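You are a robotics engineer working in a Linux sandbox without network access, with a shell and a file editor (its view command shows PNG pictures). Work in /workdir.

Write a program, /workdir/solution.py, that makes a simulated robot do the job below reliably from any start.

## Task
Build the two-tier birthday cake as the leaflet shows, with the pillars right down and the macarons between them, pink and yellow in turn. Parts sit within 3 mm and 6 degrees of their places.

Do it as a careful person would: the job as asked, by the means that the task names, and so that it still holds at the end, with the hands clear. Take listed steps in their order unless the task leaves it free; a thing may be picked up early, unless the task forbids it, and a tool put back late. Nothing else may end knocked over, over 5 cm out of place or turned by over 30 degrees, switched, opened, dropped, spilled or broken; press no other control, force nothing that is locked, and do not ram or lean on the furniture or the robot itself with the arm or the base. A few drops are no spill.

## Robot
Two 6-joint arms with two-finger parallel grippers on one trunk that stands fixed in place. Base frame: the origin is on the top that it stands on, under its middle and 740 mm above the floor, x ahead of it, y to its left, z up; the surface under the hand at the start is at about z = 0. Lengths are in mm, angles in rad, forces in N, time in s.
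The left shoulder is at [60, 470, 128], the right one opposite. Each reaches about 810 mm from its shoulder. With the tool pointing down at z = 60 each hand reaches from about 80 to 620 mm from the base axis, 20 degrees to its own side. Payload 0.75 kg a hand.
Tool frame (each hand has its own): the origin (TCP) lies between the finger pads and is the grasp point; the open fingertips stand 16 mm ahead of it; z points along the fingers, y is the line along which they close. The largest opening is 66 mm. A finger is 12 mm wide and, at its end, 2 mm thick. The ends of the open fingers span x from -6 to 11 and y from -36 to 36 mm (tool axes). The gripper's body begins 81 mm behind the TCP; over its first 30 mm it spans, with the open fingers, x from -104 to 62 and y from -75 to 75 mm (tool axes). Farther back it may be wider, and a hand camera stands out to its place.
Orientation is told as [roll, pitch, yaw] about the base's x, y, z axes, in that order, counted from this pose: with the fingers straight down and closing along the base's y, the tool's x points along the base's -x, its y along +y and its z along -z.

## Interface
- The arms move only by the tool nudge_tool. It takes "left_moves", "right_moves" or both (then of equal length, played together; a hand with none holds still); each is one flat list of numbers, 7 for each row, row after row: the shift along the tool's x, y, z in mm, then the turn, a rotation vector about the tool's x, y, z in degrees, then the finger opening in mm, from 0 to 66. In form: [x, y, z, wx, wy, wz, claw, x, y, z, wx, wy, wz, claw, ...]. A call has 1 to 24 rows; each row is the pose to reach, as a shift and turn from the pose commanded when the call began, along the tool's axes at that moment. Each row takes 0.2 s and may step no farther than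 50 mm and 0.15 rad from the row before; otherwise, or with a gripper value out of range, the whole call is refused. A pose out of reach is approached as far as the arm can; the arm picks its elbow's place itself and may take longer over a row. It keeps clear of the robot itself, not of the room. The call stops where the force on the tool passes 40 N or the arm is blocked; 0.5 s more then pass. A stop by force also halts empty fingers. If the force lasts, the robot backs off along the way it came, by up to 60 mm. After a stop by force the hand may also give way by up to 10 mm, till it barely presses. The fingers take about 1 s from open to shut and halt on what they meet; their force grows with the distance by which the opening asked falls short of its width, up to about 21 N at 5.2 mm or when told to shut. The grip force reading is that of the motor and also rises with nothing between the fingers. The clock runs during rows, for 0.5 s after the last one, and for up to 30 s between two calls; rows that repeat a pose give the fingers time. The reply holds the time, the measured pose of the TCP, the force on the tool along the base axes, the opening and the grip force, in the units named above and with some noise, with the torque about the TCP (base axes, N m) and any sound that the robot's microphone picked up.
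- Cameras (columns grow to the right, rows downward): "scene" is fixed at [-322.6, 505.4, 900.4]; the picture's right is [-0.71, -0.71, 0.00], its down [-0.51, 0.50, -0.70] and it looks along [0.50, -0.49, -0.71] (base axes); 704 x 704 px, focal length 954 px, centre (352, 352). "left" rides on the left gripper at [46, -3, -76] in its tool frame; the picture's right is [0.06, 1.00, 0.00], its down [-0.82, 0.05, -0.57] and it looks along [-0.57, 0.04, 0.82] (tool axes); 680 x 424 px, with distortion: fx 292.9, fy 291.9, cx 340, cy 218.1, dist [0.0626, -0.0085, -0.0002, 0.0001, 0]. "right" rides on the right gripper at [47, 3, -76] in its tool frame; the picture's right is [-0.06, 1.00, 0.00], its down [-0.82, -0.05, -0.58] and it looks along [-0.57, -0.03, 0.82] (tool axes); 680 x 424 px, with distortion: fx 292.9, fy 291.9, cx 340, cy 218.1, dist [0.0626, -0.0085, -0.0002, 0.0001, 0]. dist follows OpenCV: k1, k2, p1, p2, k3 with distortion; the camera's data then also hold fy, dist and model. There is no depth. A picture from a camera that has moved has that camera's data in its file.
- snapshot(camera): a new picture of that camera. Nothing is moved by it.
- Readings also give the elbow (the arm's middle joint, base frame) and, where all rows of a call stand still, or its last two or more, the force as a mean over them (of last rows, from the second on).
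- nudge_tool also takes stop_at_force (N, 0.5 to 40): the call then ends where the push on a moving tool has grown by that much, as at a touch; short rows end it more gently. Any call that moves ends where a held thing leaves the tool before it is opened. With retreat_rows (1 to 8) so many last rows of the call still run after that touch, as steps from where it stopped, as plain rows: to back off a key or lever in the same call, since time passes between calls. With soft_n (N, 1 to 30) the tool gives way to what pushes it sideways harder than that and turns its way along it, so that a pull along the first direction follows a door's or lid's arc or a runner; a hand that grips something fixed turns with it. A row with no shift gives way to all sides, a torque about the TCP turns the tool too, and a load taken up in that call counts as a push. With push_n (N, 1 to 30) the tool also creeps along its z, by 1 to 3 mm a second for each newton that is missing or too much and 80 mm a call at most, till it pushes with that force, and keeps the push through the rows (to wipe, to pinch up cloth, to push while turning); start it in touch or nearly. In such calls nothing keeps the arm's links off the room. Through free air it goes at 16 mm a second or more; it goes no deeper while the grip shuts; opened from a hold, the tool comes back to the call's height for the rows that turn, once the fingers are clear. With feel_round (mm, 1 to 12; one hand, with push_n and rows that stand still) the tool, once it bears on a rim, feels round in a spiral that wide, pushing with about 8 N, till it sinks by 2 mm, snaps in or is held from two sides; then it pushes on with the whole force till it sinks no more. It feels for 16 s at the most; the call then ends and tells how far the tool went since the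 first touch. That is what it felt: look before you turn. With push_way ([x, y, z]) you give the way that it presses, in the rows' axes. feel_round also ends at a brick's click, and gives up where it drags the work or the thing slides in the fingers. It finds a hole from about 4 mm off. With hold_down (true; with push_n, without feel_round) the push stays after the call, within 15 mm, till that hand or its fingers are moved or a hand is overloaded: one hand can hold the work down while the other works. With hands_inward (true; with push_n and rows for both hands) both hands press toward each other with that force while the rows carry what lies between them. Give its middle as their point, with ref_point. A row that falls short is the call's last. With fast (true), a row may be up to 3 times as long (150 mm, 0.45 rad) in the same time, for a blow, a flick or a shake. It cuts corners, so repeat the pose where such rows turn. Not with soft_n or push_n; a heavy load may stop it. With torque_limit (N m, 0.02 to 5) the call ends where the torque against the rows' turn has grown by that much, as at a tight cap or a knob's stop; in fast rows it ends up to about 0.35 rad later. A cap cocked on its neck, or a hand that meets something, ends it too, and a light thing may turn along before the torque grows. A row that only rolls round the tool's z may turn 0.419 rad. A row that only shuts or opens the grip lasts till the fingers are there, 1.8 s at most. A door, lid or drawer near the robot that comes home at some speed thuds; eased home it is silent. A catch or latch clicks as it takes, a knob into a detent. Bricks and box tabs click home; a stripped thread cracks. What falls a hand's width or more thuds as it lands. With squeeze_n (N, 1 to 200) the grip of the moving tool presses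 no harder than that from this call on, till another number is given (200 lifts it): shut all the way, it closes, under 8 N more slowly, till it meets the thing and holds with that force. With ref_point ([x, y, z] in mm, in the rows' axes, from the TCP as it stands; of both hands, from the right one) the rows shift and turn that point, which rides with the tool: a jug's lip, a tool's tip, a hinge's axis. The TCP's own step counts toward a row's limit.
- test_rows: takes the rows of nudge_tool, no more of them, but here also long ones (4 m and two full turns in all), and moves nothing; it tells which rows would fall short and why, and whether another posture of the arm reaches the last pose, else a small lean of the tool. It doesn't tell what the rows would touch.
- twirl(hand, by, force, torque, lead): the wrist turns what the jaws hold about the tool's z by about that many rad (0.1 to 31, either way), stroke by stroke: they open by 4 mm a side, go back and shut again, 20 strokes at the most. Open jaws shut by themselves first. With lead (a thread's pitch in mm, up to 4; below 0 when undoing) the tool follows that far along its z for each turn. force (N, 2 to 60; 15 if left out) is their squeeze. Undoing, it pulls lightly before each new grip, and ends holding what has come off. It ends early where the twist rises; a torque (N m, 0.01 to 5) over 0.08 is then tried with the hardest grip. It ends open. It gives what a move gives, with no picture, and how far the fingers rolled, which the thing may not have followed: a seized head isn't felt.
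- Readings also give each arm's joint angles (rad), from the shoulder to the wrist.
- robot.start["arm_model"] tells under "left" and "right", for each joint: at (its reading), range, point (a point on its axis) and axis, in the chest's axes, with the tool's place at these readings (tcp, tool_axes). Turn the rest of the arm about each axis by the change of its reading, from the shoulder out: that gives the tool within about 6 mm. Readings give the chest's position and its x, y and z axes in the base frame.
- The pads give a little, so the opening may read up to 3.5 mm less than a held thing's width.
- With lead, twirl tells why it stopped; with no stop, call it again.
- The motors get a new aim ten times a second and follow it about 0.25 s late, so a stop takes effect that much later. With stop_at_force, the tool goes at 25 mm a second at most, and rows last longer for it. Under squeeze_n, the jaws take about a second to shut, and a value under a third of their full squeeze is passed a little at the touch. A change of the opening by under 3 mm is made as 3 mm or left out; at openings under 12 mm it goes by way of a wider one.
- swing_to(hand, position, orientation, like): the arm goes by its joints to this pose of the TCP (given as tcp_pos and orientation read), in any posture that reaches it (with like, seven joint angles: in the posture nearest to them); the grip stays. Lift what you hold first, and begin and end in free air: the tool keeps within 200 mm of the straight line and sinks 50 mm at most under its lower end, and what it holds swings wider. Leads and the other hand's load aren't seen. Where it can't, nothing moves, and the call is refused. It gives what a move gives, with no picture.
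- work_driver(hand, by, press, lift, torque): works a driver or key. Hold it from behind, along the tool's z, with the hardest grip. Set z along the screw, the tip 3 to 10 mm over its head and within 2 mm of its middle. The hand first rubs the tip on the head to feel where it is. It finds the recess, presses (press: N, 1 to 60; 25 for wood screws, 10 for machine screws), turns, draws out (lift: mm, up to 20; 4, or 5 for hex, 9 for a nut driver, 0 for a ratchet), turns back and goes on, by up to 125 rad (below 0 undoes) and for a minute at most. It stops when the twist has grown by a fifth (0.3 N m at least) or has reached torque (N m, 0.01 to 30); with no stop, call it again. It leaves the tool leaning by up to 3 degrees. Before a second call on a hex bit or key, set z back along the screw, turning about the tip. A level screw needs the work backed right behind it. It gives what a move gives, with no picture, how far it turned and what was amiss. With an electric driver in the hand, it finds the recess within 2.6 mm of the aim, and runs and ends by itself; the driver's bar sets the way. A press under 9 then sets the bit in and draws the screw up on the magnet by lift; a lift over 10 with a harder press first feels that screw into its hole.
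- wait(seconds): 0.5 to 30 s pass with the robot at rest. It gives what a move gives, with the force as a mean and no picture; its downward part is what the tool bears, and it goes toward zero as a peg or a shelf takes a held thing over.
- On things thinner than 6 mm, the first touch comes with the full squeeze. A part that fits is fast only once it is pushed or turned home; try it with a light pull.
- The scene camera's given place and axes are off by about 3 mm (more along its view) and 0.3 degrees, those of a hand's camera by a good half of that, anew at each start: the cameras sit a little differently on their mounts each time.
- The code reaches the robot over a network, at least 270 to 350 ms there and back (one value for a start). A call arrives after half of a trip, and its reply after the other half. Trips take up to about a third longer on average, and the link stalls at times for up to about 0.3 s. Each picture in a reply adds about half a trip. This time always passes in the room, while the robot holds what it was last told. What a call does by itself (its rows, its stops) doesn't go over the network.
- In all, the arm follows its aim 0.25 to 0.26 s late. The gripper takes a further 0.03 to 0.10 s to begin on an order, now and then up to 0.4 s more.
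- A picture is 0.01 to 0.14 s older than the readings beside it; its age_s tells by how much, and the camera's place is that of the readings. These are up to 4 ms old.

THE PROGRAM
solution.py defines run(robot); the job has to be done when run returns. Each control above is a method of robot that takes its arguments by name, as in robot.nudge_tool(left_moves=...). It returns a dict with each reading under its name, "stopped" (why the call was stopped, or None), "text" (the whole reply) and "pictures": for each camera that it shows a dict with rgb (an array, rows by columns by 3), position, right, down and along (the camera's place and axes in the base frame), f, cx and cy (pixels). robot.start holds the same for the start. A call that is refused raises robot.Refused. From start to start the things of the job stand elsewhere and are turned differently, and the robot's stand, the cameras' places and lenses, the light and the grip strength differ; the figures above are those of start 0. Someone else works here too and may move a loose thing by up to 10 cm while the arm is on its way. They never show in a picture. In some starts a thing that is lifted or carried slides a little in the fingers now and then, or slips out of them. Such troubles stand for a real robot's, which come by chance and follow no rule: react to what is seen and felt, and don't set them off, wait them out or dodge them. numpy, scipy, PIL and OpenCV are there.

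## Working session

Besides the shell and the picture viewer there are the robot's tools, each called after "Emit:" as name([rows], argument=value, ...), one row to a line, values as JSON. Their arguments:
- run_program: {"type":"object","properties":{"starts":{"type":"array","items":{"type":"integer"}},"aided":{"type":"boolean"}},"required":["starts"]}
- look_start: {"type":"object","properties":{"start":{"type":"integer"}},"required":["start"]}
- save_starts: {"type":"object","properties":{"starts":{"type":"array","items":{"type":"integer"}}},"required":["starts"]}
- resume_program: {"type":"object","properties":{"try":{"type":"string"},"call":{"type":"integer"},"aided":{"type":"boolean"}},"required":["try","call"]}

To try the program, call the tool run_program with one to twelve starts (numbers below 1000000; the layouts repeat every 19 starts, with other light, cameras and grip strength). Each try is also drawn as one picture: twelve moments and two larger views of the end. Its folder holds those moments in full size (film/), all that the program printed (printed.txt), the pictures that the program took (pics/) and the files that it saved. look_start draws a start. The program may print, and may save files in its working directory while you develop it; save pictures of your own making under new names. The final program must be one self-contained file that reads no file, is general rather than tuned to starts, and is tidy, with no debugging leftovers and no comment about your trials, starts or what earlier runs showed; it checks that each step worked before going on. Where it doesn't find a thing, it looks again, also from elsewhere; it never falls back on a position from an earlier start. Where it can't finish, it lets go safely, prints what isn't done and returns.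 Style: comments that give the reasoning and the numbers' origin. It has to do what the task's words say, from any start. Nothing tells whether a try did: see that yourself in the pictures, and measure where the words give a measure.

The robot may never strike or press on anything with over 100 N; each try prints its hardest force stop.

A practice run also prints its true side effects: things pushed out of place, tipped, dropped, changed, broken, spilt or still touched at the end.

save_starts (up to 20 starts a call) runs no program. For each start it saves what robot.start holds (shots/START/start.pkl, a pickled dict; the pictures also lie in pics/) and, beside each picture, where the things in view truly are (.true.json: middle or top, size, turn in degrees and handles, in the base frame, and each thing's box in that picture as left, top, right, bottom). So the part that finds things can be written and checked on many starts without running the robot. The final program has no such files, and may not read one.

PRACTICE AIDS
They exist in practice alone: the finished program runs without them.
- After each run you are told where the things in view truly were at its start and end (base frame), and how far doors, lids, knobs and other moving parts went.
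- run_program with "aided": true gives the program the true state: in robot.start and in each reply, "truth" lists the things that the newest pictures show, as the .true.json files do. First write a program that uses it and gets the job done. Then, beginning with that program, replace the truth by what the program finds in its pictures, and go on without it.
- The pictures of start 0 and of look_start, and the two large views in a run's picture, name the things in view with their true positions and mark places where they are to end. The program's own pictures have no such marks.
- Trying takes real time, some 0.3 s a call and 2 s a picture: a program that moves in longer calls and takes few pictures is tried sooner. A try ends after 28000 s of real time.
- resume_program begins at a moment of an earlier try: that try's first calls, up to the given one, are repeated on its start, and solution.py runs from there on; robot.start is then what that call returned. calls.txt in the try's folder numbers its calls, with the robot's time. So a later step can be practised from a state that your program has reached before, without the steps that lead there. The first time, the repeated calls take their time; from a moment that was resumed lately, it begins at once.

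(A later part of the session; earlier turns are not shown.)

```bash
cd /workdir && cat src/30_*
```

```text
# ------------------------------------------------------------------------------------------------
# Seeing: a thing's outline is drawn into the pictures where it is believed to be, the true edges
# are sought across it, and the beliefs are corrected until both agree.
# ------------------------------------------------------------------------------------------------

# What a calibrated arm's pose may still be off by in one picture (mm, rad).
VIEW_SPREAD = np.r_[0.8, 0.8, 0.8, np.radians([0.15, 0.15, 0.15])]
FATTER = 0.7      # px by which blur and shading may move all of a piece's edges outward or inward
NEAR = 150.0      # mm; from this near, the shapes' own errors of half a mm come to a pixel
SURE = np.r_[0.01, 0.01, 0.01, 1e-4, 1e-4, 1e-4, 1e-4]

# A colour's tint is the log of one channel over another (red, green, blue), and the least it can be.
TINTS = {"blue": (2, 0, 0.15), "pink": (0, 1, 0.08), "red": (0, 1, 0.25), "yellow": (1, 2, 0.13), "gold": (1, 2, 0.13),
         "wood": (0, 2, 0.12)}


class View:
    """A picture, with the means to go between its pixels and the base frame."""

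    def __init__(self, picture, arm):
        self.arm = arm
        self.raw = picture["rgb"]
        self.height, self.width = self.raw.shape[:2]
        self.lens = np.array([[picture["f"], 0, picture["cx"] - 0.5],
                              [0, picture["fy"], picture["cy"] - 0.5], [0, 0, 1]])
        self.distortion = np.array(picture["dist"], float)
        # Its own error starts from the arm's last one, but is expected to be nil; else it would creep.
        self.error = Unknown(np.zeros(6), VIEW_SPREAD)
        self.error.value += arm.bias
        self.blocked = np.zeros(self.raw.shape[:2], np.uint8)
        self.angles = arm.solve(given_pose(picture) @ inverse(arm.mount), arm.angles, arm.chain)
        self.gap = arm.gap
        self.cached = (None, None)
        self.balance(arm.gain)

    def balance(self, gain):
        self.rgb = cv2.GaussianBlur(self.raw.astype(np.float32), (0, 0), 0.6) * np.float32(gain)

    @property
    def tool(self):
        key = self.arm.calibration.value.tobytes()
        if self.cached[0] != key:
            self.cached = (key, self.arm.calibrated(self.angles)[0])
        return self.cached[1] @ small(self.error.value)

    @property
    def camera(self):
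        return self.tool @ self.arm.camera

    def pixels(self, local):
        """Pixels of points in the camera's frame; NaN far outside of its field."""
        flat = local[..., :2] / np.maximum(local[..., 2:], 1e-3)
        square = np.sum(flat ** 2, axis=-1, keepdims=True)
        flat = flat * np.where(square < 4, 1 + self.distortion[0] * square + self.distortion[1] * square ** 2, np.nan)
        return flat * self.lens.diagonal()[:2] + self.lens[:2, 2]

    def project(self, points):
        return self.pixels(apply(inverse(self.camera), points))

    def cover(self, corners):
        """Marks what a convex body with these corners hides, with a rim of 2 px."""
        local = apply(inverse(self.camera), corners)
        if local[:, 2].max() < 3:
            return
        flat = cv2.convexHull((local[:, :2] / np.maximum(local[:, 2:], 3)).astype(np.float32))
        area, part = cv2.intersectConvexConvex(flat, np.float32([[-1.3, -0.9], [1.3, -0.9], [1.3, 0.9], [-1.3, 0.9]]))
        if area > 0:
            border = np.linspace(part[:, 0], np.roll(part[:, 0], -1, axis=0), 8, axis=1).reshape(-1, 2)
            border = self.pixels(np.c_[border, np.ones(len(border))]).round().astype(np.int32)
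            cv2.fillPoly(self.blocked, [border], 1)
            cv2.polylines(self.blocked, [border], True, 1, 4)

    def without(self, things):
        """The same view with these things masked out."""
        view = copy.copy(self)
        view.blocked = self.blocked.copy()
        for thing in things:
            for seat, (half_x, half_y, rounding, half_height) in thing.shape.solids:
                corners = cuboid(half_x, half_y, -half_height, half_height)[:, None] + ring(rounding, 0, 16)
                view.cover(apply(thing.frame() @ seat, corners.reshape(-1, 3)))
        return view

    def shows(self, pixels, margin=3):
        """Which pixels lie in the picture and not behind the robot."""
        pixels = np.nan_to_num(pixels, nan=-99)
        x, y = pixels[..., 0], pixels[..., 1]
        inside = (x >= margin) & (y >= margin) & (x < self.width - 1 - margin) & (y < self.height - 1 - margin)
        rows, columns = np.clip(y, 0, self.height - 1).astype(int), np.clip(x, 0, self.width - 1).astype(int)
        return inside & (self.blocked[rows, columns] == 0)

    def sample(self, pixels, image=None):
        image = self.rgb if image is None else image
        flat = np.nan_to_num(pixels, nan=-99).astype(np.float32).reshape(-1, 2)
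        padded = np.resize(flat, (-(-len(flat) // 512), 512, 2))
        values = cv2.remap(image, padded, None, cv2.INTER_LINEAR, borderMode=cv2.BORDER_REPLICATE)
        return values.reshape(-1, *image.shape[2:])[:len(flat)].reshape(*pixels.shape[:-1], *image.shape[2:])


def ramp(value, low, high):
    return np.clip((value - low) / (high - low), 0, 1)


def likeness(kind, rgb):
    """From 0 to 1: how much colours look like a kind of thing, the work top being grey at 128."""
    red, green, blue = (rgb[..., k] + 6 for k in range(3))
    if kind == "blue":
        return ramp(blue / red, 1.25, 1.7)
    if kind == "sponge":          # the inside of a hole, from tan at its rim to black
        return np.maximum(ramp(red / blue, 1.05, 1.25), ramp(-green, -60, -40) * ramp(-blue / red, -1.3, -1.1))
    if kind == "white":
        return ramp(green, 150, 195) * ramp(-np.abs(np.log(red / blue)), -0.35, -0.22)
    if kind == "red":
        return ramp(red / green, 1.9, 2.6) * ramp(red, 50, 80)
    if kind == "pink":
        return ramp(red / green, 1.2, 1.42) * ramp(blue / green, 0.85, 1.0) * ramp(green, 45, 70)
    if kind == "yellow":
        return ramp(green / blue, 1.4, 1.9) * ramp(-red / green, -1.65, -1.45) * ramp(green, 45, 80)
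    if kind == "gold":
        return ramp(green / blue, 1.25, 1.6) * ramp(red / green, 1.0, 1.1)
    if kind == "wood":
        return ramp(red / blue, 1.25, 1.5) * ramp(-red / green, -1.7, -1.5) * ramp(-green / blue, -2.1, -1.8)
    return ramp(-rgb.max(axis=-1), -85, -60)      # the robot's black


def edge_likeness(kind, inner, outer):
    """How much the colours on both sides of an edge look like the border of this kind of thing."""
    if kind == "sponge":
        blue, white = ramp(outer[..., 2] / (outer[..., 0] + 6), 1.0, 1.2), ramp(outer[..., 1], 130, 170)
        shaded = ramp(outer[..., 2] / (inner[..., 2] + 6), 1.6, 2.4) * ramp(outer[..., 2] / (outer[..., 0] + 6), 0.7, 0.82)
        return likeness(kind, inner) * np.max([blue, white, shaded], axis=0) * ramp(outer[..., 2], 45, 65)
    if kind in ("white", "floor"):      # in the hand's shadow white is dark, but it still has no hue
        hue = np.log((inner[..., 0] + 6) / (inner[..., 2] + 6))
        brighter = ramp(inner[..., 1] / (outer[..., 1] + 1), 0.92, 1.08)
        neutral = ramp(inner[..., 1], 35, 60) * ramp(-np.abs(hue), -0.42, -0.28)
        paler = ramp(np.abs(np.log((outer[..., 0] + 6) / (outer[..., 2] + 6))) - np.abs(hue), 0.1, 0.25)
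        return neutral * (np.maximum(0.5 + 0.3 * brighter, paler) if kind == "white" else 1 - brighter)
    if kind == "black":
        return likeness(kind, inner) * ramp(outer.max(axis=-1) / (inner.max(axis=-1) + 6), 1.2, 1.6)
    # Glare washes a colour out and shade darkens it, but its tint stays stronger than that beside it.
    # The shadow of a bright thing takes on its tint too, but is much darker.
    more, less, faint = TINTS[kind]
    inside, outside = (np.log((colour[..., more] + 6) / (colour[..., less] + 6)) for colour in (inner, outer))
    stronger = ramp(inside - outside, faint / 2, 2 * faint) * (1 - 0.8 * likeness(kind, outer))
    shadow = ramp(inner[..., more] / (outer[..., more] + 6), 1.5, 2.2) * ramp(-outer[..., more], -90, -60)
    return ramp(inside, faint, 2 * faint) * ramp(inner[..., more] - inner[..., less], 8, 24) * np.maximum(stronger, shadow)


def ring(radius, height, count=32, middle=(0, 0)):
    angles = np.arange(count) * 2 * np.pi / count
    return np.c_[middle[0] + radius * np.cos(angles), middle[1] + radius * np.sin(angles), np.full(count, height)]


def turned(profile, count=32, middle=(0, 0)):
    """The corners of a convex round body with these (height, radius) pairs."""
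    return np.vstack([ring(radius, height, count, middle) for height, radius in profile])


class Thing:
    """A shape and its pose: a rough one and an estimated correction.

    A thing that a hand holds, or that sits in another thing, has its pose in that holder's frame.
    The correction's seventh number is the share by which the thing is squashed along its z.
    """

    def __init__(self, shape, frame, holder=None):
        self.shape, self.pieces = shape, shape.pieces
        self.put(frame, holder)

    def put(self, frame, holder=None, squash=0.0):
        self.holder = holder
        self.rough = inverse(holder.frame()) @ frame if holder else frame
        self.error = Unknown(np.r_[np.zeros(6), squash], SURE)

    def doubt(self, spread, axes=np.eye(3), pivot=(0, 0, 0)):
        """Keeps the pose, but lets it shift along these axes, and turn about them through its point `pivot`."""
        self.rough, squash = self.local, self.error.value[6]
        lever = np.eye(6)
        lever[:3, 3:] = np.cross(np.eye(3), pivot)
        ways = lever @ np.kron(np.eye(2), self.frame()[:3, :3].T @ axes)
        self.error = Unknown(np.r_[np.zeros(6), squash], np.r_[SURE[:6], 0.04 if squash > 0.01 else SURE[6]])
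        self.error.cov[:6, :6] += ways @ np.diag(np.square(spread, dtype=float)) @ ways.T
        return self

    @property
    def local(self):
        return self.rough @ small(self.error.value[:6])

    @property
    def holders(self):
        """What it rides on, and what that rides on in turn."""
        return [self.holder] + getattr(self.holder, "holders", []) if self.holder else []

    def frame(self, views=()):
        return self.holder.frame(views) @ self.local if self.holder else self.local

    def drawn(self, views=()):
        """Its frame, flattened by the squash, which leaves the level 8 mm up in place."""
        squash = self.error.value[6]
        return self.frame(views) @ pose(UP * 8 * squash, np.diag([1, 1, 1 - squash]))

    @property
    def place(self):
        return self.frame()[:3, 3]


def ahead_of(corners, depths, near=5.0):
    """The corners of what is left of a convex body in front of a camera."""
    ahead = depths > near
    behind, front = corners[~ahead], corners[ahead]
    pairs = np.argsort(cdist(behind, front), axis=1)[:, :3]
    parts = (near - depths[~ahead, None]) / (depths[ahead][pairs] - depths[~ahead, None])
    return np.vstack([front, (behind[:, None] + parts[..., None] * (front[pairs] - behind[:, None])).reshape(-1, 3)])


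def outline(view, pieces, frame, spacing=3.5):
    """Points on the pieces' silhouette: where on the thing, their outward normals, their pieces."""
    to_camera = inverse(view.camera) @ frame
    hulls = []
    for number, (kind, corners) in enumerate(pieces):
        local = apply(to_camera, corners)
        edge_on = kind in ("sponge", "floor") and unit(local.mean(axis=0)) @ unit(to_camera[:3, 2]) > -0.27
        if local[:, 2].max() > 20 and not edge_on:
            # The hull is taken without the lens's distortion, where straight edges are straight.
            corners = ahead_of(corners, local[:, 2])
            local = apply(to_camera, corners)
            flat = (local[:, :2] / local[:, 2:] * view.lens[0, 0]).astype(np.float32)
            order = cv2.convexHull(flat, returnPoints=False)[:, 0]
            hulls.append((number, kind, corners[order], flat[order], local[order, 2]))
    found = []
    for number, kind, corners, flat, depths in hulls:
        sides = np.roll(flat, -1, axis=0) - flat + 1e-6
        # The points are spread evenly over those parts of the hull's sides that lie in the picture.
        crossings = (np.array([[[-1]], [[1]]]) * view.lens[:2, 2] - flat) / sides
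        enter = np.clip(crossings.min(axis=0).max(axis=1), 0, 1)
        leave = np.clip(crossings.max(axis=0).min(axis=1), enter, 1)
        marks = np.r_[0, np.cumsum(np.linalg.norm(sides, axis=1) * (leave - enter))]
        if marks[-1] < 2:
            continue
        count = int(np.clip(marks[-1] / spacing, 16, 160))
        ways = (np.arange(count) + 0.5) * marks[-1] / count
        side = np.searchsorted(marks, ways) - 1
        after = (side + 1) % len(flat)
        part = enter[side] + (ways - marks[side]) / np.linalg.norm(sides[side], axis=1)
        spots = flat[side] + sides[side] * part[:, None]
        part = part * depths[side] / (part * depths[side] + (1 - part) * depths[after])
        points = corners[side] + (corners[after] - corners[side]) * part[:, None]
        normals = np.c_[sides[side, 1], -sides[side, 0]] / np.linalg.norm(sides[side], axis=1)[:, None]
        free = np.ones(count, bool)
        for other, other_kind, _, border, _ in hulls:
            if other != number and other_kind == kind:
                edges = np.roll(border, -1, axis=0) - border
                offsets = (spots + 1.5 * normals)[:, None] - border
                free &= ~(offsets[..., 0] * edges[:, 1] - offsets[..., 1] * edges[:, 0] < 0).all(axis=1)
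        # The normals in the picture proper follow from a small step along the silhouette.
        local = apply(to_camera, points)
        along = view.pixels(local + np.c_[-normals[:, 1], normals[:, 0], np.zeros(count)] * 0.01) - view.pixels(local)
        normals = np.c_[along[:, 1], -along[:, 0]] / np.linalg.norm(along, axis=1)[:, None]
        free &= view.shows(view.pixels(local))
        found.append((points[free], normals[free], np.full(free.sum(), number)))
    if not found:
        return np.zeros((0, 3)), np.zeros((0, 2)), np.zeros(0, int)
    return tuple(np.concatenate(column) for column in zip(*found))


def seek_edges(view, pixels, normals, kinds, reach):
    """The best edge within `reach` pixels along each normal, and whether there is one."""
    ways = np.arange(-reach - 3, reach + 3.01, 0.5)
    spots = pixels[:, None] + normals[:, None] * ways[:, None]
    colours, seen = view.sample(spots), view.shows(spots, 0)
    # The slope is taken over 2 px; the colours of both sides 2 px from the edge, past the blur.
    slope = np.linalg.norm(colours[:, 8:-4] - colours[:, 4:-8], axis=2)
    score = np.zeros_like(slope)
    for kind in set(kinds):
        rows = kinds == kind
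        score[rows] = edge_likeness(kind, colours[rows, 2:-10], colours[rows, 10:-2])
    score *= np.sqrt(ramp(slope, 8, 70)) * seen[:, 2:-10] * seen[:, 10:-2] * (1 - 0.4 * (ways[6:-6] / reach) ** 2)
    score[:, 1:-1] *= (slope[:, 1:-1] >= slope[:, :-2]) & (slope[:, 1:-1] >= slope[:, 2:])
    # A facet can be a stronger edge than the border. So edges are favoured that agree on one shift of the whole outline.
    shifts = normals @ (np.mgrid[-10:11, -10:11].reshape(2, -1) * reach / 10)
    spread = cv2.GaussianBlur(np.float32(np.pad(score, ((0, 0), (reach, reach)))), (0, 1), 1.2 + reach / 10)
    votes = np.take_along_axis(spread, np.int32(np.round(2 * shifts)) + 3 * reach, axis=1).sum(axis=0)
    favour = 0.25 + np.exp(-((ways[6:-6] - shifts[:, votes.argmax(), None]) / (1 + reach / 5)) ** 2)
    best = 1 + (score * favour)[:, 1:-1].argmax(axis=1)
    rows = np.arange(len(best))
    before, peak, after = slope[rows, best - 1], slope[rows, best], slope[rows, best + 1]
    way = ways[6:-6][best] + 0.25 * np.clip((before - after) / np.minimum(before - 2 * peak + after, -1e-6), -1, 1)
    return pixels + normals * way[:, None], score[rows, best] > 0.2


def fit(views, things, reaches=(8, 5, 3, 2), also=(), room=None):
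    """Corrects the things' poses, the views' own errors and `also` by what the views show.

    Returns, for each thing and view, how many outline points of each piece were in sight (not
    hidden in the room) and how many of these lie on an edge of their kind.
    """
    unknowns = [view.error for view in views] + [thing.error for thing in things] + list(also)
    slots, size = {}, 0
    for unknown in unknowns:
        slots[unknown] = np.arange(size, size + len(unknown.value))
        size += len(unknown.value)
    prior = np.concatenate([unknown.expected for unknown in unknowns])
    scale = np.concatenate([unknown.spread for unknown in unknowns])
    belief = np.zeros((size, size))
    for unknown, slot in slots.items():
        belief[np.ix_(slot, slot)] = np.linalg.inv(unknown.cov / np.outer(scale[slot], scale[slot]))
    tally = {}
    for reach in reaches:
        matches = []
        for view, thing in itertools.product(views, things):
            frame = thing.drawn(views)
            points, normals, numbers = outline(view, thing.pieces, frame)
            if room and len(points):
                open_to_view = room.in_sight(view.camera[:3, 3], apply(frame, points), thing)
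                points, normals, numbers = points[open_to_view], normals[open_to_view], numbers[open_to_view]
            count = len(thing.pieces)
            tally[thing, view] = np.bincount(numbers, minlength=count), np.zeros(count, int)
            if len(points):
                kinds = np.array([thing.pieces[number][0] for number in numbers])
                edges, good = seek_edges(view, view.project(apply(frame, points)), normals, kinds, reach)
                if good.sum() >= 5:
                    matches.append((view, thing, points[good], normals[good], edges[good], numbers[good]))
        for _ in range(2):
            normal = belief.copy()
            pull = belief @ ((prior - np.concatenate([unknown.value for unknown in unknowns])) / scale)
            for view, thing, points, normals, edges, numbers in matches:
                blur = np.hypot(0.8, NEAR / np.linalg.norm(apply(thing.drawn(views), points) - view.camera[:3, 3], axis=1))

                def misses():
                    spots = view.project(apply(thing.drawn(views), points))
                    return np.nan_to_num(np.sum((spots - edges) * normals, axis=1)) / blur

                involved = [view] + [other for other in views if other.arm is thing.holder is not None][:1]
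                used = {v.error for v in involved} | {v.arm.calibration for v in involved}
                used |= {other.error for other in [thing] + thing.holders if other in things}
                miss, columns, slopes = misses(), [], []
                for unknown in (u for u in unknowns if u in used):
                    for k, column in enumerate(slots[unknown]):
                        unknown.value[k] += 0.01 * scale[column]
                        slopes.append((misses() - miss) / 0.01)
                        unknown.value[k] -= 0.01 * scale[column]
                        columns.append(column)
                # Neighbouring edge points err alike, so each counts as if it were good to 1 px only.
                # What all the points of a piece miss in common is put down to its looking fatter.
                slopes, member, rest = np.array(slopes), numbers == np.arange(len(thing.pieces))[:, None], miss
                for _ in range(2):
                    weight = 1 / (1 + (rest / max(0.7, reach / 3)) ** 2)
                    common = member * weight / ((member @ weight)[:, None] + FATTER ** -2)
                    rest = miss - (common @ miss)[numbers]
                # A piece of which only a few points find an edge has most likely found that of something else.
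                in_sight, borne_out = tally[thing, view]
                borne_out[:] = np.sum(member & (np.abs(rest) < 1.0), axis=1)
                weight *= ramp(member.sum(axis=1) / np.maximum(in_sight, 1), 0.2, 0.7)[numbers] ** 2
                normal[np.ix_(columns, columns)] += (slopes * weight) @ (slopes - (slopes @ common.T)[:, numbers]).T
                pull[columns] -= slopes @ (weight * rest)
            step = np.linalg.solve(normal, pull) * scale
            for unknown, slot in slots.items():
                unknown.value += step[slot]
    cov = np.linalg.inv(normal) * np.outer(scale, scale)
    for unknown in unknowns[len(views):]:
        unknown.expected, unknown.cov = unknown.value.copy(), cov[np.ix_(slots[unknown], slots[unknown])]
    return tally


def agreement(tally, thing, unseen=0.0):
    """The share of a thing's outline in sight that the pictures bear out; `unseen` if little is in sight."""
    in_sight, borne_out = np.sum([np.sum(pair, axis=1) for (seen, _), pair in tally.items() if seen is thing], axis=0)
    return (borne_out + unseen * max(20 - in_sight, 0)) / max(in_sight, 20)
```

```bash
cd /workdir && cat src/40_* src/50_*
```

```text
# ------------------------------------------------------------------------------------------------
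# The things. Their sizes are measured on the parts; their places on the leaflet's "from above".
# ------------------------------------------------------------------------------------------------

CAKE_TOP = 70.0
PILLAR_HOLES = np.array([[40.0, 40, CAKE_TOP], [-40, 40, CAKE_TOP], [-40, -40, CAKE_TOP], [40, -40, CAKE_TOP]])
MACARON_RING = 72.0
MACARON_HEIGHT = 21.0
RISER_TOP = 50.0
PLATE_RADIUS, RIM, RIM_TOP, TIER_TOP = 72.0, 3.5, 15.5, 46.0      # the tier's frame is on the plate's underside
STAR_HOLE = np.array([0.0, 0, TIER_TOP])
CANDLE_HOLES = np.array([STAR_HOLE + 30 * heading(k * np.pi / 2) for k in range(4)])


def drum(radius, low, high):
    return slab(0, 0, low, high, radius)


def slab(half_x, half_y, low, high, rounding=0.0, seat=np.eye(4)):
    """A solid to keep clear of: its pose, and the half sides, rounding and half height of a prism."""
    return seat @ pose([0, 0, (low + high) / 2]), (half_x, half_y, rounding, (high - low) / 2)


def cuboid(half_x, half_y, low, high):
    return np.array(list(itertools.product((-half_x, half_x), (-half_y, half_y), (low, high))), float)


class Shape:
    """What a kind of thing looks like (pieces), what it is sought by (marks) and what room it takes (solids).

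    Its whereabouts, if it has any, are a place and how far from that it can be.
    """

    def __init__(self, name, pieces, solids, **measures):
        self.name, self.pieces, self.solids = name, pieces, solids
        self.marks, self.whereabouts = pieces, None
        vars(self).update(measures)


def star_points():
    """The five points of the star, whose middle is 95.3 mm up the stick; they stand 20.7 mm out."""
    corners = ((20.7, 0), (10.5, np.pi / 5), (10.5, -np.pi / 5), (0.1, np.pi))
    return [("gold", np.array([(radius * np.sin(way + offset), side, 95.3 + radius * np.cos(way + offset))
                               for side in (-3.3, 3.3) for radius, offset in corners]))
            for way in np.arange(5) * 2 * np.pi / 5]


CAKE = Shape("large cake",
             [("blue", turned([(11, 94.8), (64, 95.0), (68.2, 93.3), (CAKE_TOP, 89.0)], 72))]
             + [("sponge", ring(7.5, CAKE_TOP, 24, hole)) for hole in PILLAR_HOLES],
             [drum(96, 0, CAKE_TOP), drum(118, 0, 12)], spin=90)
RISER = Shape("riser", [], [drum(39, 0, RISER_TOP)])

# Of the parts: each is the same again after a turn of `spin` degrees about its z. It goes `spike`
# deep into its seat, and is `width` thick where it is gripped.
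TIER = Shape("top tier",
             [("white", turned([(0, PLATE_RADIUS), (RIM_TOP, PLATE_RADIUS)], 48)),
              ("white", turned([(RIM_TOP, 46.6), (42, 46.6), (TIER_TOP, 42.6)], 36)),
              ("floor", ring(PLATE_RADIUS - RIM, RIM_TOP, 48))]
             + [("sponge", ring(4.6, TIER_TOP, 16, hole)) for hole in (*CANDLE_HOLES, STAR_HOLE)]
             + [("gold", turned([(4.2, 5), (5.7, 3)], 16, hole)) for hole in PILLAR_HOLES],
             [drum(46.6, 0, TIER_TOP), drum(PLATE_RADIUS, -8, RIM_TOP)],
             spin=90, spike=8.0, width=RIM_TOP, long=TIER_TOP)
TIER.marks = TIER.pieces[1:2] + TIER.pieces[3:]       # the plate's floor is as grey as the work top
SHELLS = [(MACARON_HEIGHT / 2 + side * height, radius) for side in (-1, 1) for height, radius in ((5.2, 17.8), (8.8, 15.6), (10.5, 11))]
MACARONS = {colour: Shape(colour + " macaron", [(colour, turned(SHELLS, 24))],
                          [drum(18, 0, MACARON_HEIGHT)], spin=15, spike=0.0, width=35.6, long=MACARON_HEIGHT)
            for colour in ("pink", "yellow")}

# A rod's frame is at its tip, z along it; it may be gripped at the heights `holds`. Lying down, its
# axis is at the heights `lying` at both ends.
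PILLAR = Shape("pillar",
               [("white", turned([(58, 7.9), (107, 7.9), (110, 5.3)], 20)),
                ("white", turned([(0, 3.4), (6, 6.15), (58, 6.15)], 20))],
               [drum(8, 58, 110), drum(6.1, 0, 58)],
               spin=15, spike=58.0, width=16.0, long=110.0, holds=(78.0, 92.0), lying=(8.0, 8.0))
CANDLE = Shape("candle",
               [("red", turned([(32, 4.6), (70.3, 4.6), (75.3, 1.2)], 16)), ("white", turned([(22, 7.1), (32, 7.1)], 16)),
                ("white", turned([(-0.6, 1), (5, 2.9), (22, 2.9)], 12))],
               [drum(4.5, 31, 81), drum(7, 22, 32), drum(2.8, 0, 22)],
               spin=15, spike=22.0, width=9.0, long=81.0, holds=(43.0, 55.0, 67.0), lying=(8.8, 3.9))
STAR = Shape("star",
             [("gold", turned([(0, 1), (5, 2.8), (22, 2.8)], 12)), ("gold", turned([(22, 7), (33, 7)], 16)),
              ("gold", turned([(33, 3.4), (85, 3.4)], 12))] + star_points(),
             [slab(20, 4, 96, 106), slab(13, 4, 78, 116), drum(3.4, 33, 85), drum(7, 22, 33), drum(2.8, 0, 22)],
             spin=180, spike=22.0, width=7.0, long=116.0, holds=(46.0, 55.0, 64.0, 98.0), lying=(8.0, 3.8))
RODS = (PILLAR, CANDLE, STAR)

# The rods stand 4 mm above the work top, in the `slots` along their block.
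PILLAR_BLOCK = Shape("pillar block", [("wood", cuboid(90, 25, 0, 36))], [slab(90, 25, 0, 36)],
                     spin=180, rod=PILLAR, slots=(-67.5, -22.5, 22.5, 67.5))
CANDLE_BLOCK = Shape("candle block", [("wood", cuboid(100, 25, 0, 26))], [slab(100, 25, 0, 26)],
                     spin=180, rod=CANDLE, slots=(-80.0, -40.0, 40.0, 80.0))
BLOCKS = (CANDLE_BLOCK, PILLAR_BLOCK)
ROD_FOOT = 4.0

# The leaflet's frame is at the middle of its lower edge, x into it; its face leans back.
LEAFLET_FACE = pose((0, 0, 0), turn([0, np.radians(25), 0]))
LEAFLET = Shape("leaflet", [("white", apply(LEAFLET_FACE, cuboid(0.5, 210, 0, 297)))],
                [slab(50, 210, -50, 297, seat=LEAFLET_FACE @ pose([50, 0, 0]))],
                marks=[("white", cuboid(12, 210, 0, 8) + [12, 0, 0])], whereabouts=([520, 0, 0], 300), spin=360)

# What is fixed: the robot's feet, its trunk, which leans back from its foot, and the kitchen's left
# wall, which may stand as near as just behind the left foot, where a folded arm's elbow would go.
FIXTURES = Shape("fixtures", [], [slab(0, 0, 0, 85, 105, pose([60, side * 470, 0])) for side in (-1, 1)]
                 + [drum(55, 0, 50), slab(0, 0, 0, 800, 24, pose((0, 0, 0), turn([0, -0.2, 0]))),
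                    slab(900, 100, 0, 1000, seat=pose([0, 700, 0]))])

# A finger's sections: z, from and to in x, and from and to in y counted from half the opening.
FINGER = np.array([[16.6, -1.15, 8.55, -0.3, 1.7], [-19.4, -15.9, 15.8, 4.0, 17.2]])
FINGER_ROOT = np.array([[-19.4, -15.9, 15.8, 4.0, 17.2], [-40, -24.5, 24.5, 6.5, 29], [-68, -24.5, 28, 8, 30]])
FINGER_ROOM = np.array([[16.6, -2, 9, 0, 2], [0, -8.5, 15, 0, 9.5], [-20, -16, 25, 1, 17.5], [-40, -24, 34, 3, 27],
                        [-80, -22, 26, 5, 28]])
PAD = np.array([3.6, 0.0, 9.0])      # the middle of the fingers' solid ends, where they hold best

# The rest of a hand as balls (x, y, z, radius): its rail, its two cameras and its body.
HAND_BALLS = np.array([(x, y, -90, 18) for x in (-7, 10) for y in np.linspace(-60, 60, 8)]
                      + [(50, 0, -84, 15), (-80, -12, -116, 36), (-80, 12, -116, 36), (-45, 0, -140, 26)]
                      + [(0, 0, z, 36) for z in (-130, -165, -200)], float)


def finger_corners(sections, opening, side):
    return np.array([(x, side * (opening / 2 + y), section[0])
                     for section in sections for x in section[1:3] for y in section[3:5]])


def finger_balls():
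    """Balls of 1 mm on the skin of one shut finger, closer together near its end."""
    balls = []
    for z in (16, 12, 8, 4, 0, -5, -10, -16, -23, -31, -40, -50, -62, -75):
        low_x, high_x, low_y, high_y = (np.interp(-z, -FINGER_ROOM[:, 0], column) for column in FINGER_ROOM.T[1:])
        apart = 4.5 if z > -12 else 8.0
        xs = np.linspace(low_x + 1, high_x - 1, int((high_x - low_x) / apart) + 2)
        ys = np.linspace(low_y + 1, high_y - 1, int((high_y - low_y) / apart) + 2)
        balls += [(x, y, z, 1.0) for x in xs for y in ys if x in (xs[0], xs[-1]) or y in (ys[0], ys[-1])]
    return np.array(balls)


FINGER_BALLS = finger_balls()


def hand_balls(opening):
    finger = FINGER_BALLS + [0, opening / 2, 0, 0]
    return np.vstack([finger, finger * [1, -1, 1, 1], HAND_BALLS])


def arm_bodies(arm, own):
    """The corners of convex bodies that make up the arm, or in its own pictures just the fingers."""
    tool, points, _ = arm.truly(arm.angles)
    bodies = [apply(tool, finger_corners(sections, arm.gap, side))
              for sections in (FINGER, FINGER_ROOT) for side in (-1, 1)]
    if not own:
        cube = cuboid(1, 1, -1, 1)
        bodies += [apply(tool, ball[:3] + cube * ball[3]) for ball in HAND_BALLS]
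        bodies += [np.vstack([points[j] + 35 * cube, points[k] + 35 * cube]) for j, k in ((1, 2), (2, 4))]
    return bodies


def thing_balls(shape):
    """A carried thing as balls, in its own frame."""
    balls = []
    for seat, (half_x, half_y, rounding, half_height) in shape.solids:
        radius = min(rounding + half_y, 10)
        heights = np.linspace(-1, 1, int(half_height / radius) + 2) * max(half_height - radius, 0)
        spots = ring(rounding - radius, 0, 24) if rounding > radius else np.outer([-1, 0, 1], [max(half_x - radius, 0), 0, 0])
        balls += [(*apply(seat, spot + UP * height), radius) for spot in np.unique(spots, axis=0) for height in heights]
    return np.array(balls)


def moved(frame, balls):
    return np.c_[apply(frame, balls[:, :3]), balls[:, 3]]


def apart(one, other):
    """The clearance between two sets of balls."""
    return (cdist(one[:, :3], other[:, :3]) - one[:, 3:] - other[:, 3]).min()


def arm_balls(arm, angles, opening, load=None):
    """The whole arm as balls in the base frame; `load` is balls that ride with the tool."""
    tool, points, _ = arm.calibrated(angles)
    links = np.vstack([np.linspace(points[1], points[2], 8)[4:], np.linspace(points[2], points[4], 8)[1:]])
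    hand = hand_balls(opening) if load is None else np.vstack([hand_balls(opening), load])
    return np.vstack([moved(tool, hand), np.c_[links, np.full(len(links), 36.0)]])


class Room:
    """The work top, these things and some loose balls, to measure clearance against."""

    def __init__(self, things, balls=None):
        solids = [(thing.drawn() @ seat, sizes) for thing in things for seat, sizes in thing.shape.solids]
        self.backs = np.linalg.inv([frame for frame, _ in solids])
        self.sizes = np.array([sizes for _, sizes in solids])
        self.owners = [thing for thing in things for _ in thing.shape.solids]
        self.balls = balls

    def distances(self, points, solids=slice(None)):
        """From each of these solids to each point; below zero the point is in it."""
        backs = self.backs[solids]
        local = np.abs(points @ backs[:, :3, :3].transpose(0, 2, 1) + backs[:, None, :3, 3])
        half_x, half_y, rounding, half_height = self.sizes[solids].T[..., None]
        across = outside(local[..., 0] - half_x, local[..., 1] - half_y) - rounding
        return outside(across, local[..., 2] - half_height)

    def gaps(self, balls):
        """For each ball, the free way to the nearest thing, or to the work top."""
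        gaps = np.minimum(self.distances(balls[:, :3]).min(axis=0), balls[:, 2])
        if self.balls is not None:
            gaps = np.minimum(gaps, (cdist(balls[:, :3], self.balls[:, :3]) - self.balls[:, 3]).min(axis=1))
        return gaps - balls[:, 3]

    def gap(self, balls):
        return self.gaps(balls).min()

    def in_sight(self, eye, points, owner=None):
        """Which points an eye sees, by walking along each line of sight as far as is surely free."""
        lengths = np.linalg.norm(eye - points, axis=1)
        ways, seen = np.full(len(points), 0.5), np.ones(len(points), bool)
        # A thing's outline grazes its own solids. Only the first of them hides it, when entered by 2 mm.
        slack = np.array([99.0 * (thing is owner) for thing in self.owners])[:, None]
        slack[slack.argmax()] = min(slack.max(), 2.0)
        for _ in range(22):
            free = (self.distances(points + (eye - points) * np.minimum(ways / lengths, 1)[:, None]) + slack).min(axis=0)
            seen &= free > -0.8
            ways += np.maximum(free, 2.5)
        return seen


def outside(a, b):
    """The signed distance from the quarter plane where both are below zero."""
    return np.hypot(np.maximum(a, 0), np.maximum(b, 0)) + np.minimum(np.maximum(a, b), 0)


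# ------------------------------------------------------------------------------------------------
# Getting about and looking, among the things that are known
# ------------------------------------------------------------------------------------------------

TRAVEL_GAP = 22.0         # fast moves cut corners by up to a centimetre
SIGHT_PIXEL = (340, 125)  # a spot of a hand's picture that the open fingers leave a wide field around


class Trouble(Exception):
    """A step did not work out; the message says how."""


def aimed(arm, target, distance, yaw, lean, pixel=SIGHT_PIXEL):
    """The tool's pose from which its camera has the target at this distance and pixel."""
    axes = tool_axes(yaw, lean)
    ray = unit([(pixel[0] - 340) / 292, (pixel[1] - 218) / 292, 1])
    return pose(target - axes @ apply(arm.camera, ray * distance), axes)


def backed(tool, way):
    return tool @ pose([0, 0, -way])


def lifts(arm, angles):
    """A posture, and ever higher ones: straight up from it, or raised by the shoulder."""
    higher = [posture for rise in (60, 140, 260) for posture in (
        arm.solve(shifted(arm.truly(angles)[0], UP * rise), angles), angles - np.eye(6)[1] * rise / 450)]
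    return [angles] + [posture for posture in higher if arm.at_ease(posture, 0.0)]


def coarse(balls):
    """Fewer and larger balls that still hold a hand's fingers."""
    fine = balls[:, 3] < 2
    return np.vstack([balls[fine][::7] + [0, 0, 0, 5], balls[~fine]])


def behind(eye, targets, balls):
    """Which targets are hidden by balls, these being taken a little larger to close the gaps between them."""
    ways = targets - eye
    parts = np.clip((balls[:, :3] - eye) @ ways.T / np.sum(ways ** 2, axis=1), 0, 1)
    return (np.linalg.norm(eye + parts[..., None] * ways - balls[:, None, :3], axis=2) < balls[:, 3:] + 2.5).any(axis=0)


class Scene(Body):
    """The arms among the things."""

    def __init__(self, robot):
        super().__init__(robot)
        self.things = [Thing(FIXTURES, np.eye(4))]

    def room(self, without=(), balls=None):
        """What stands about; what a hand holds counts as part of that arm."""
        return Room([thing for thing in self.things if thing not in without and thing.holder not in self.arms], balls)

    def balls(self, arm, angles=None):
        load = moved(arm.held.local, thing_balls(arm.held.shape)) if arm.held else None
        return arm_balls(arm, arm.angles if angles is None else angles, max(arm.gap, arm.opening), load)

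    def rest_posture(self, arm):
        """High on the arm's own side, out of the other's way."""
        side = np.sign(arm.shoulder[1])
        return arm.posture(pose([265, side * 385, 290], tool_axes(-side * 0.4, 0.15)))

    def way_out(self, arm, angles, room):
        """Postures along up to three straight lines that lead from a tight spot into the open.

        They go up or back along the fingers, and sideways only where that gains nothing.
        """
        way, gap = [angles], room.gap(self.balls(arm, angles))
        least = min(gap, 6) - 1.5
        aside = [(unit(heading(k * np.pi / 4) + UP * slope), 0.6) for slope in (0.6, 0) for k in range(8)]
        for _ in range(3):
            tool, found = arm.truly(way[-1])[0], (0.3, (way, gap))
            for direction, worth in [(UP, 1), (unit(UP - tool[:3, 2]), 1), (-tool[:3, 2], 1)] + aside:
                longer, free = way, gap
                for distance in range(12, 140, 12):
                    if least < free < TRAVEL_GAP + 3 and found[0] < (TRAVEL_GAP + 3 - gap) * worth - distance / 150:
                        goal = shifted(tool, direction * distance)
                        longer = longer + [arm.solve(goal, longer[-1])]
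                        at_ease = span(arm.truly(longer[-1])[0], goal) < 1 and arm.at_ease(longer[-1], 0.0)
                        free = room.gap(self.balls(arm, longer[-1])) if at_ease else least
                        gain = min(free, TRAVEL_GAP + 3) - gap
                        found = best([found, (gain * worth - distance / 150, (longer, free))])
            if found[1][0] is way:
                break
            way, gap = found[1]
        return way

    def route(self, arm, goal, room):
        """Legs that lead to the goal clear of the room: slowly out, across, and slowly in.

        The way across is straight in the joints, or rises at its ends.
        """
        leaving, arriving = self.way_out(arm, arm.angles, room), self.way_out(arm, goal, room)[::-1]
        start, end = leaving[-1], arriving[0]
        gaps = [room.gap(self.balls(arm, angles)) for angles in (start, end)]
        ups, downs = lifts(arm, start), lifts(arm, end)
        pairs = sorted(itertools.product(range(len(ups)), range(len(downs))), key=sum)
        for detour, (first, last) in itertools.product(([], [self.rest_posture(arm)]), pairs):
            way = [start, ups[first], *detour, downs[last], end]
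            postures = arm.paced(way, 16.0)
            # Near both ends the way cannot be freer than the ends themselves are.
            steps = np.arange(len(postures))
            needs = np.minimum(TRAVEL_GAP - 2.5, np.minimum(0.7 * gaps[0] + steps, 0.7 * gaps[1] + steps[::-1]) - 1)
            if all(room.gap(self.balls(arm, postures[k])) >= needs[k] for k in np.argsort(steps % 4, kind="stable")):
                return [leg for leg in ((leaving, 15.0), (way, 40.0), (arriving, 12.0)) if len(leg[0]) > 1]
        return None

    def travel(self, arm, goal, priority=True):
        """Takes an arm to a pose or a posture. With priority it sends the other to rest if that is in the way."""
        arm.bias = np.zeros(6)
        if goal.ndim == 2:
            tool, seed = goal, arm.posture(goal)
            goal = arm.solve(tool, self.rest_posture(arm) if seed is None else seed)
            if span(arm.truly(goal)[0], tool) > 3 or not arm.at_ease(goal, 0.0):
                raise Trouble(f"the {arm.side} arm does not reach there")
        other, there = self.other(arm), self.balls(arm, goal)
        for _ in range(2):
            room = self.room(balls=coarse(self.balls(other)))
            legs = self.route(arm, goal, room) if room.gap(there) > min(self.room().gap(there) - 1, 12) else None
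            if legs is not None or not priority:
                break
            self.rest(other, priority=False)
        if legs is None or arm.keeps_level:
            raise Trouble(f"the {arm.side} arm has no free way")
        if not self.follow(arm, legs):
            raise Trouble(f"the {arm.side} arm was held up on its way")

    def try_travel(self, arm, goal, priority=True):
        try:
            self.travel(arm, goal, priority)
        except Trouble as trouble:
            dbg('   (no travel)', trouble)
            return False
        return True

    def rest(self, arm, priority=True):
        if np.abs(arm.angles - self.rest_posture(arm)).max() > 0.1 and not arm.keeps_level:
            self.travel(arm, self.rest_posture(arm), priority)

    def post(self, arm, targets, liking, distances, busy=()):
        """Takes an arm to where it sees most of the targets, as well liked by `liking(line of sight)` as can be.

        `busy` is the postures that the other arm will take meanwhile; the first is the one for the
        pictures. Returns whether there was such a place.
        """
        targets, other = np.atleast_2d(targets), self.other(arm)
        taken = [arm_balls(other, angles, max(other.gap, other.opening)) for angles in (*busy, other.angles)]
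        room, middle, choices = self.room(balls=coarse(np.vstack(taken)) if busy else None), targets.mean(axis=0), []
        for distance, yaw, lean in itertools.product(distances, np.radians(range(-180, 180, 15)), np.arange(7) * 0.2):
            tool = aimed(arm, middle, distance, yaw, lean)
            angles, eye = arm.posture(tool), apply(tool, arm.camera[:3, 3])
            seen = 0 if angles is None else np.mean(room.in_sight(eye, targets) & ~behind(eye, targets, taken[0]))
            if seen > 0.3:
                effort = 0.15 * np.abs(angles - arm.angles).max() + 0.004 * distance + 0.2 * abs(angles[3])
                choices.append((effort - 3 * min(seen, 0.8) - liking(unit(middle - eye)), angles))
        posts = (angles for _, angles in sorted(choices, key=lambda choice: choice[0])
                 if room.gap(self.balls(arm, angles)) > TRAVEL_GAP + 6)
        return any(self.try_travel(arm, angles, not busy) for angles in itertools.islice(posts, 0, 12, 3))

    def match(self, views, things, reaches, also=()):
        """Fits things to views, leaving out what is hidden, and the holes that have a rod in them."""
        for thing in things:
            rods = [other.local[:2, 3] for other in self.things if other.holder is thing and other.local[2, 3] < 30]
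            thing.pieces = [(kind, corners) for kind, corners in thing.shape.pieces
                            if kind != "sponge" or all(length(corners.mean(axis=0)[:2] - rod) > 6 for rod in rods)]
        return fit(views, things, reaches, also, Room(list(dict.fromkeys(self.things + things))))

    def measure(self, views, things, reaches=(12, 7, 4, 2)):
        """Fits things to views from where the arms are. These keep what the views tell about them."""
        tally = self.match(views, things, reaches)
        for view in views:
            view.arm.bias = view.error.value.copy()
        return tally
```

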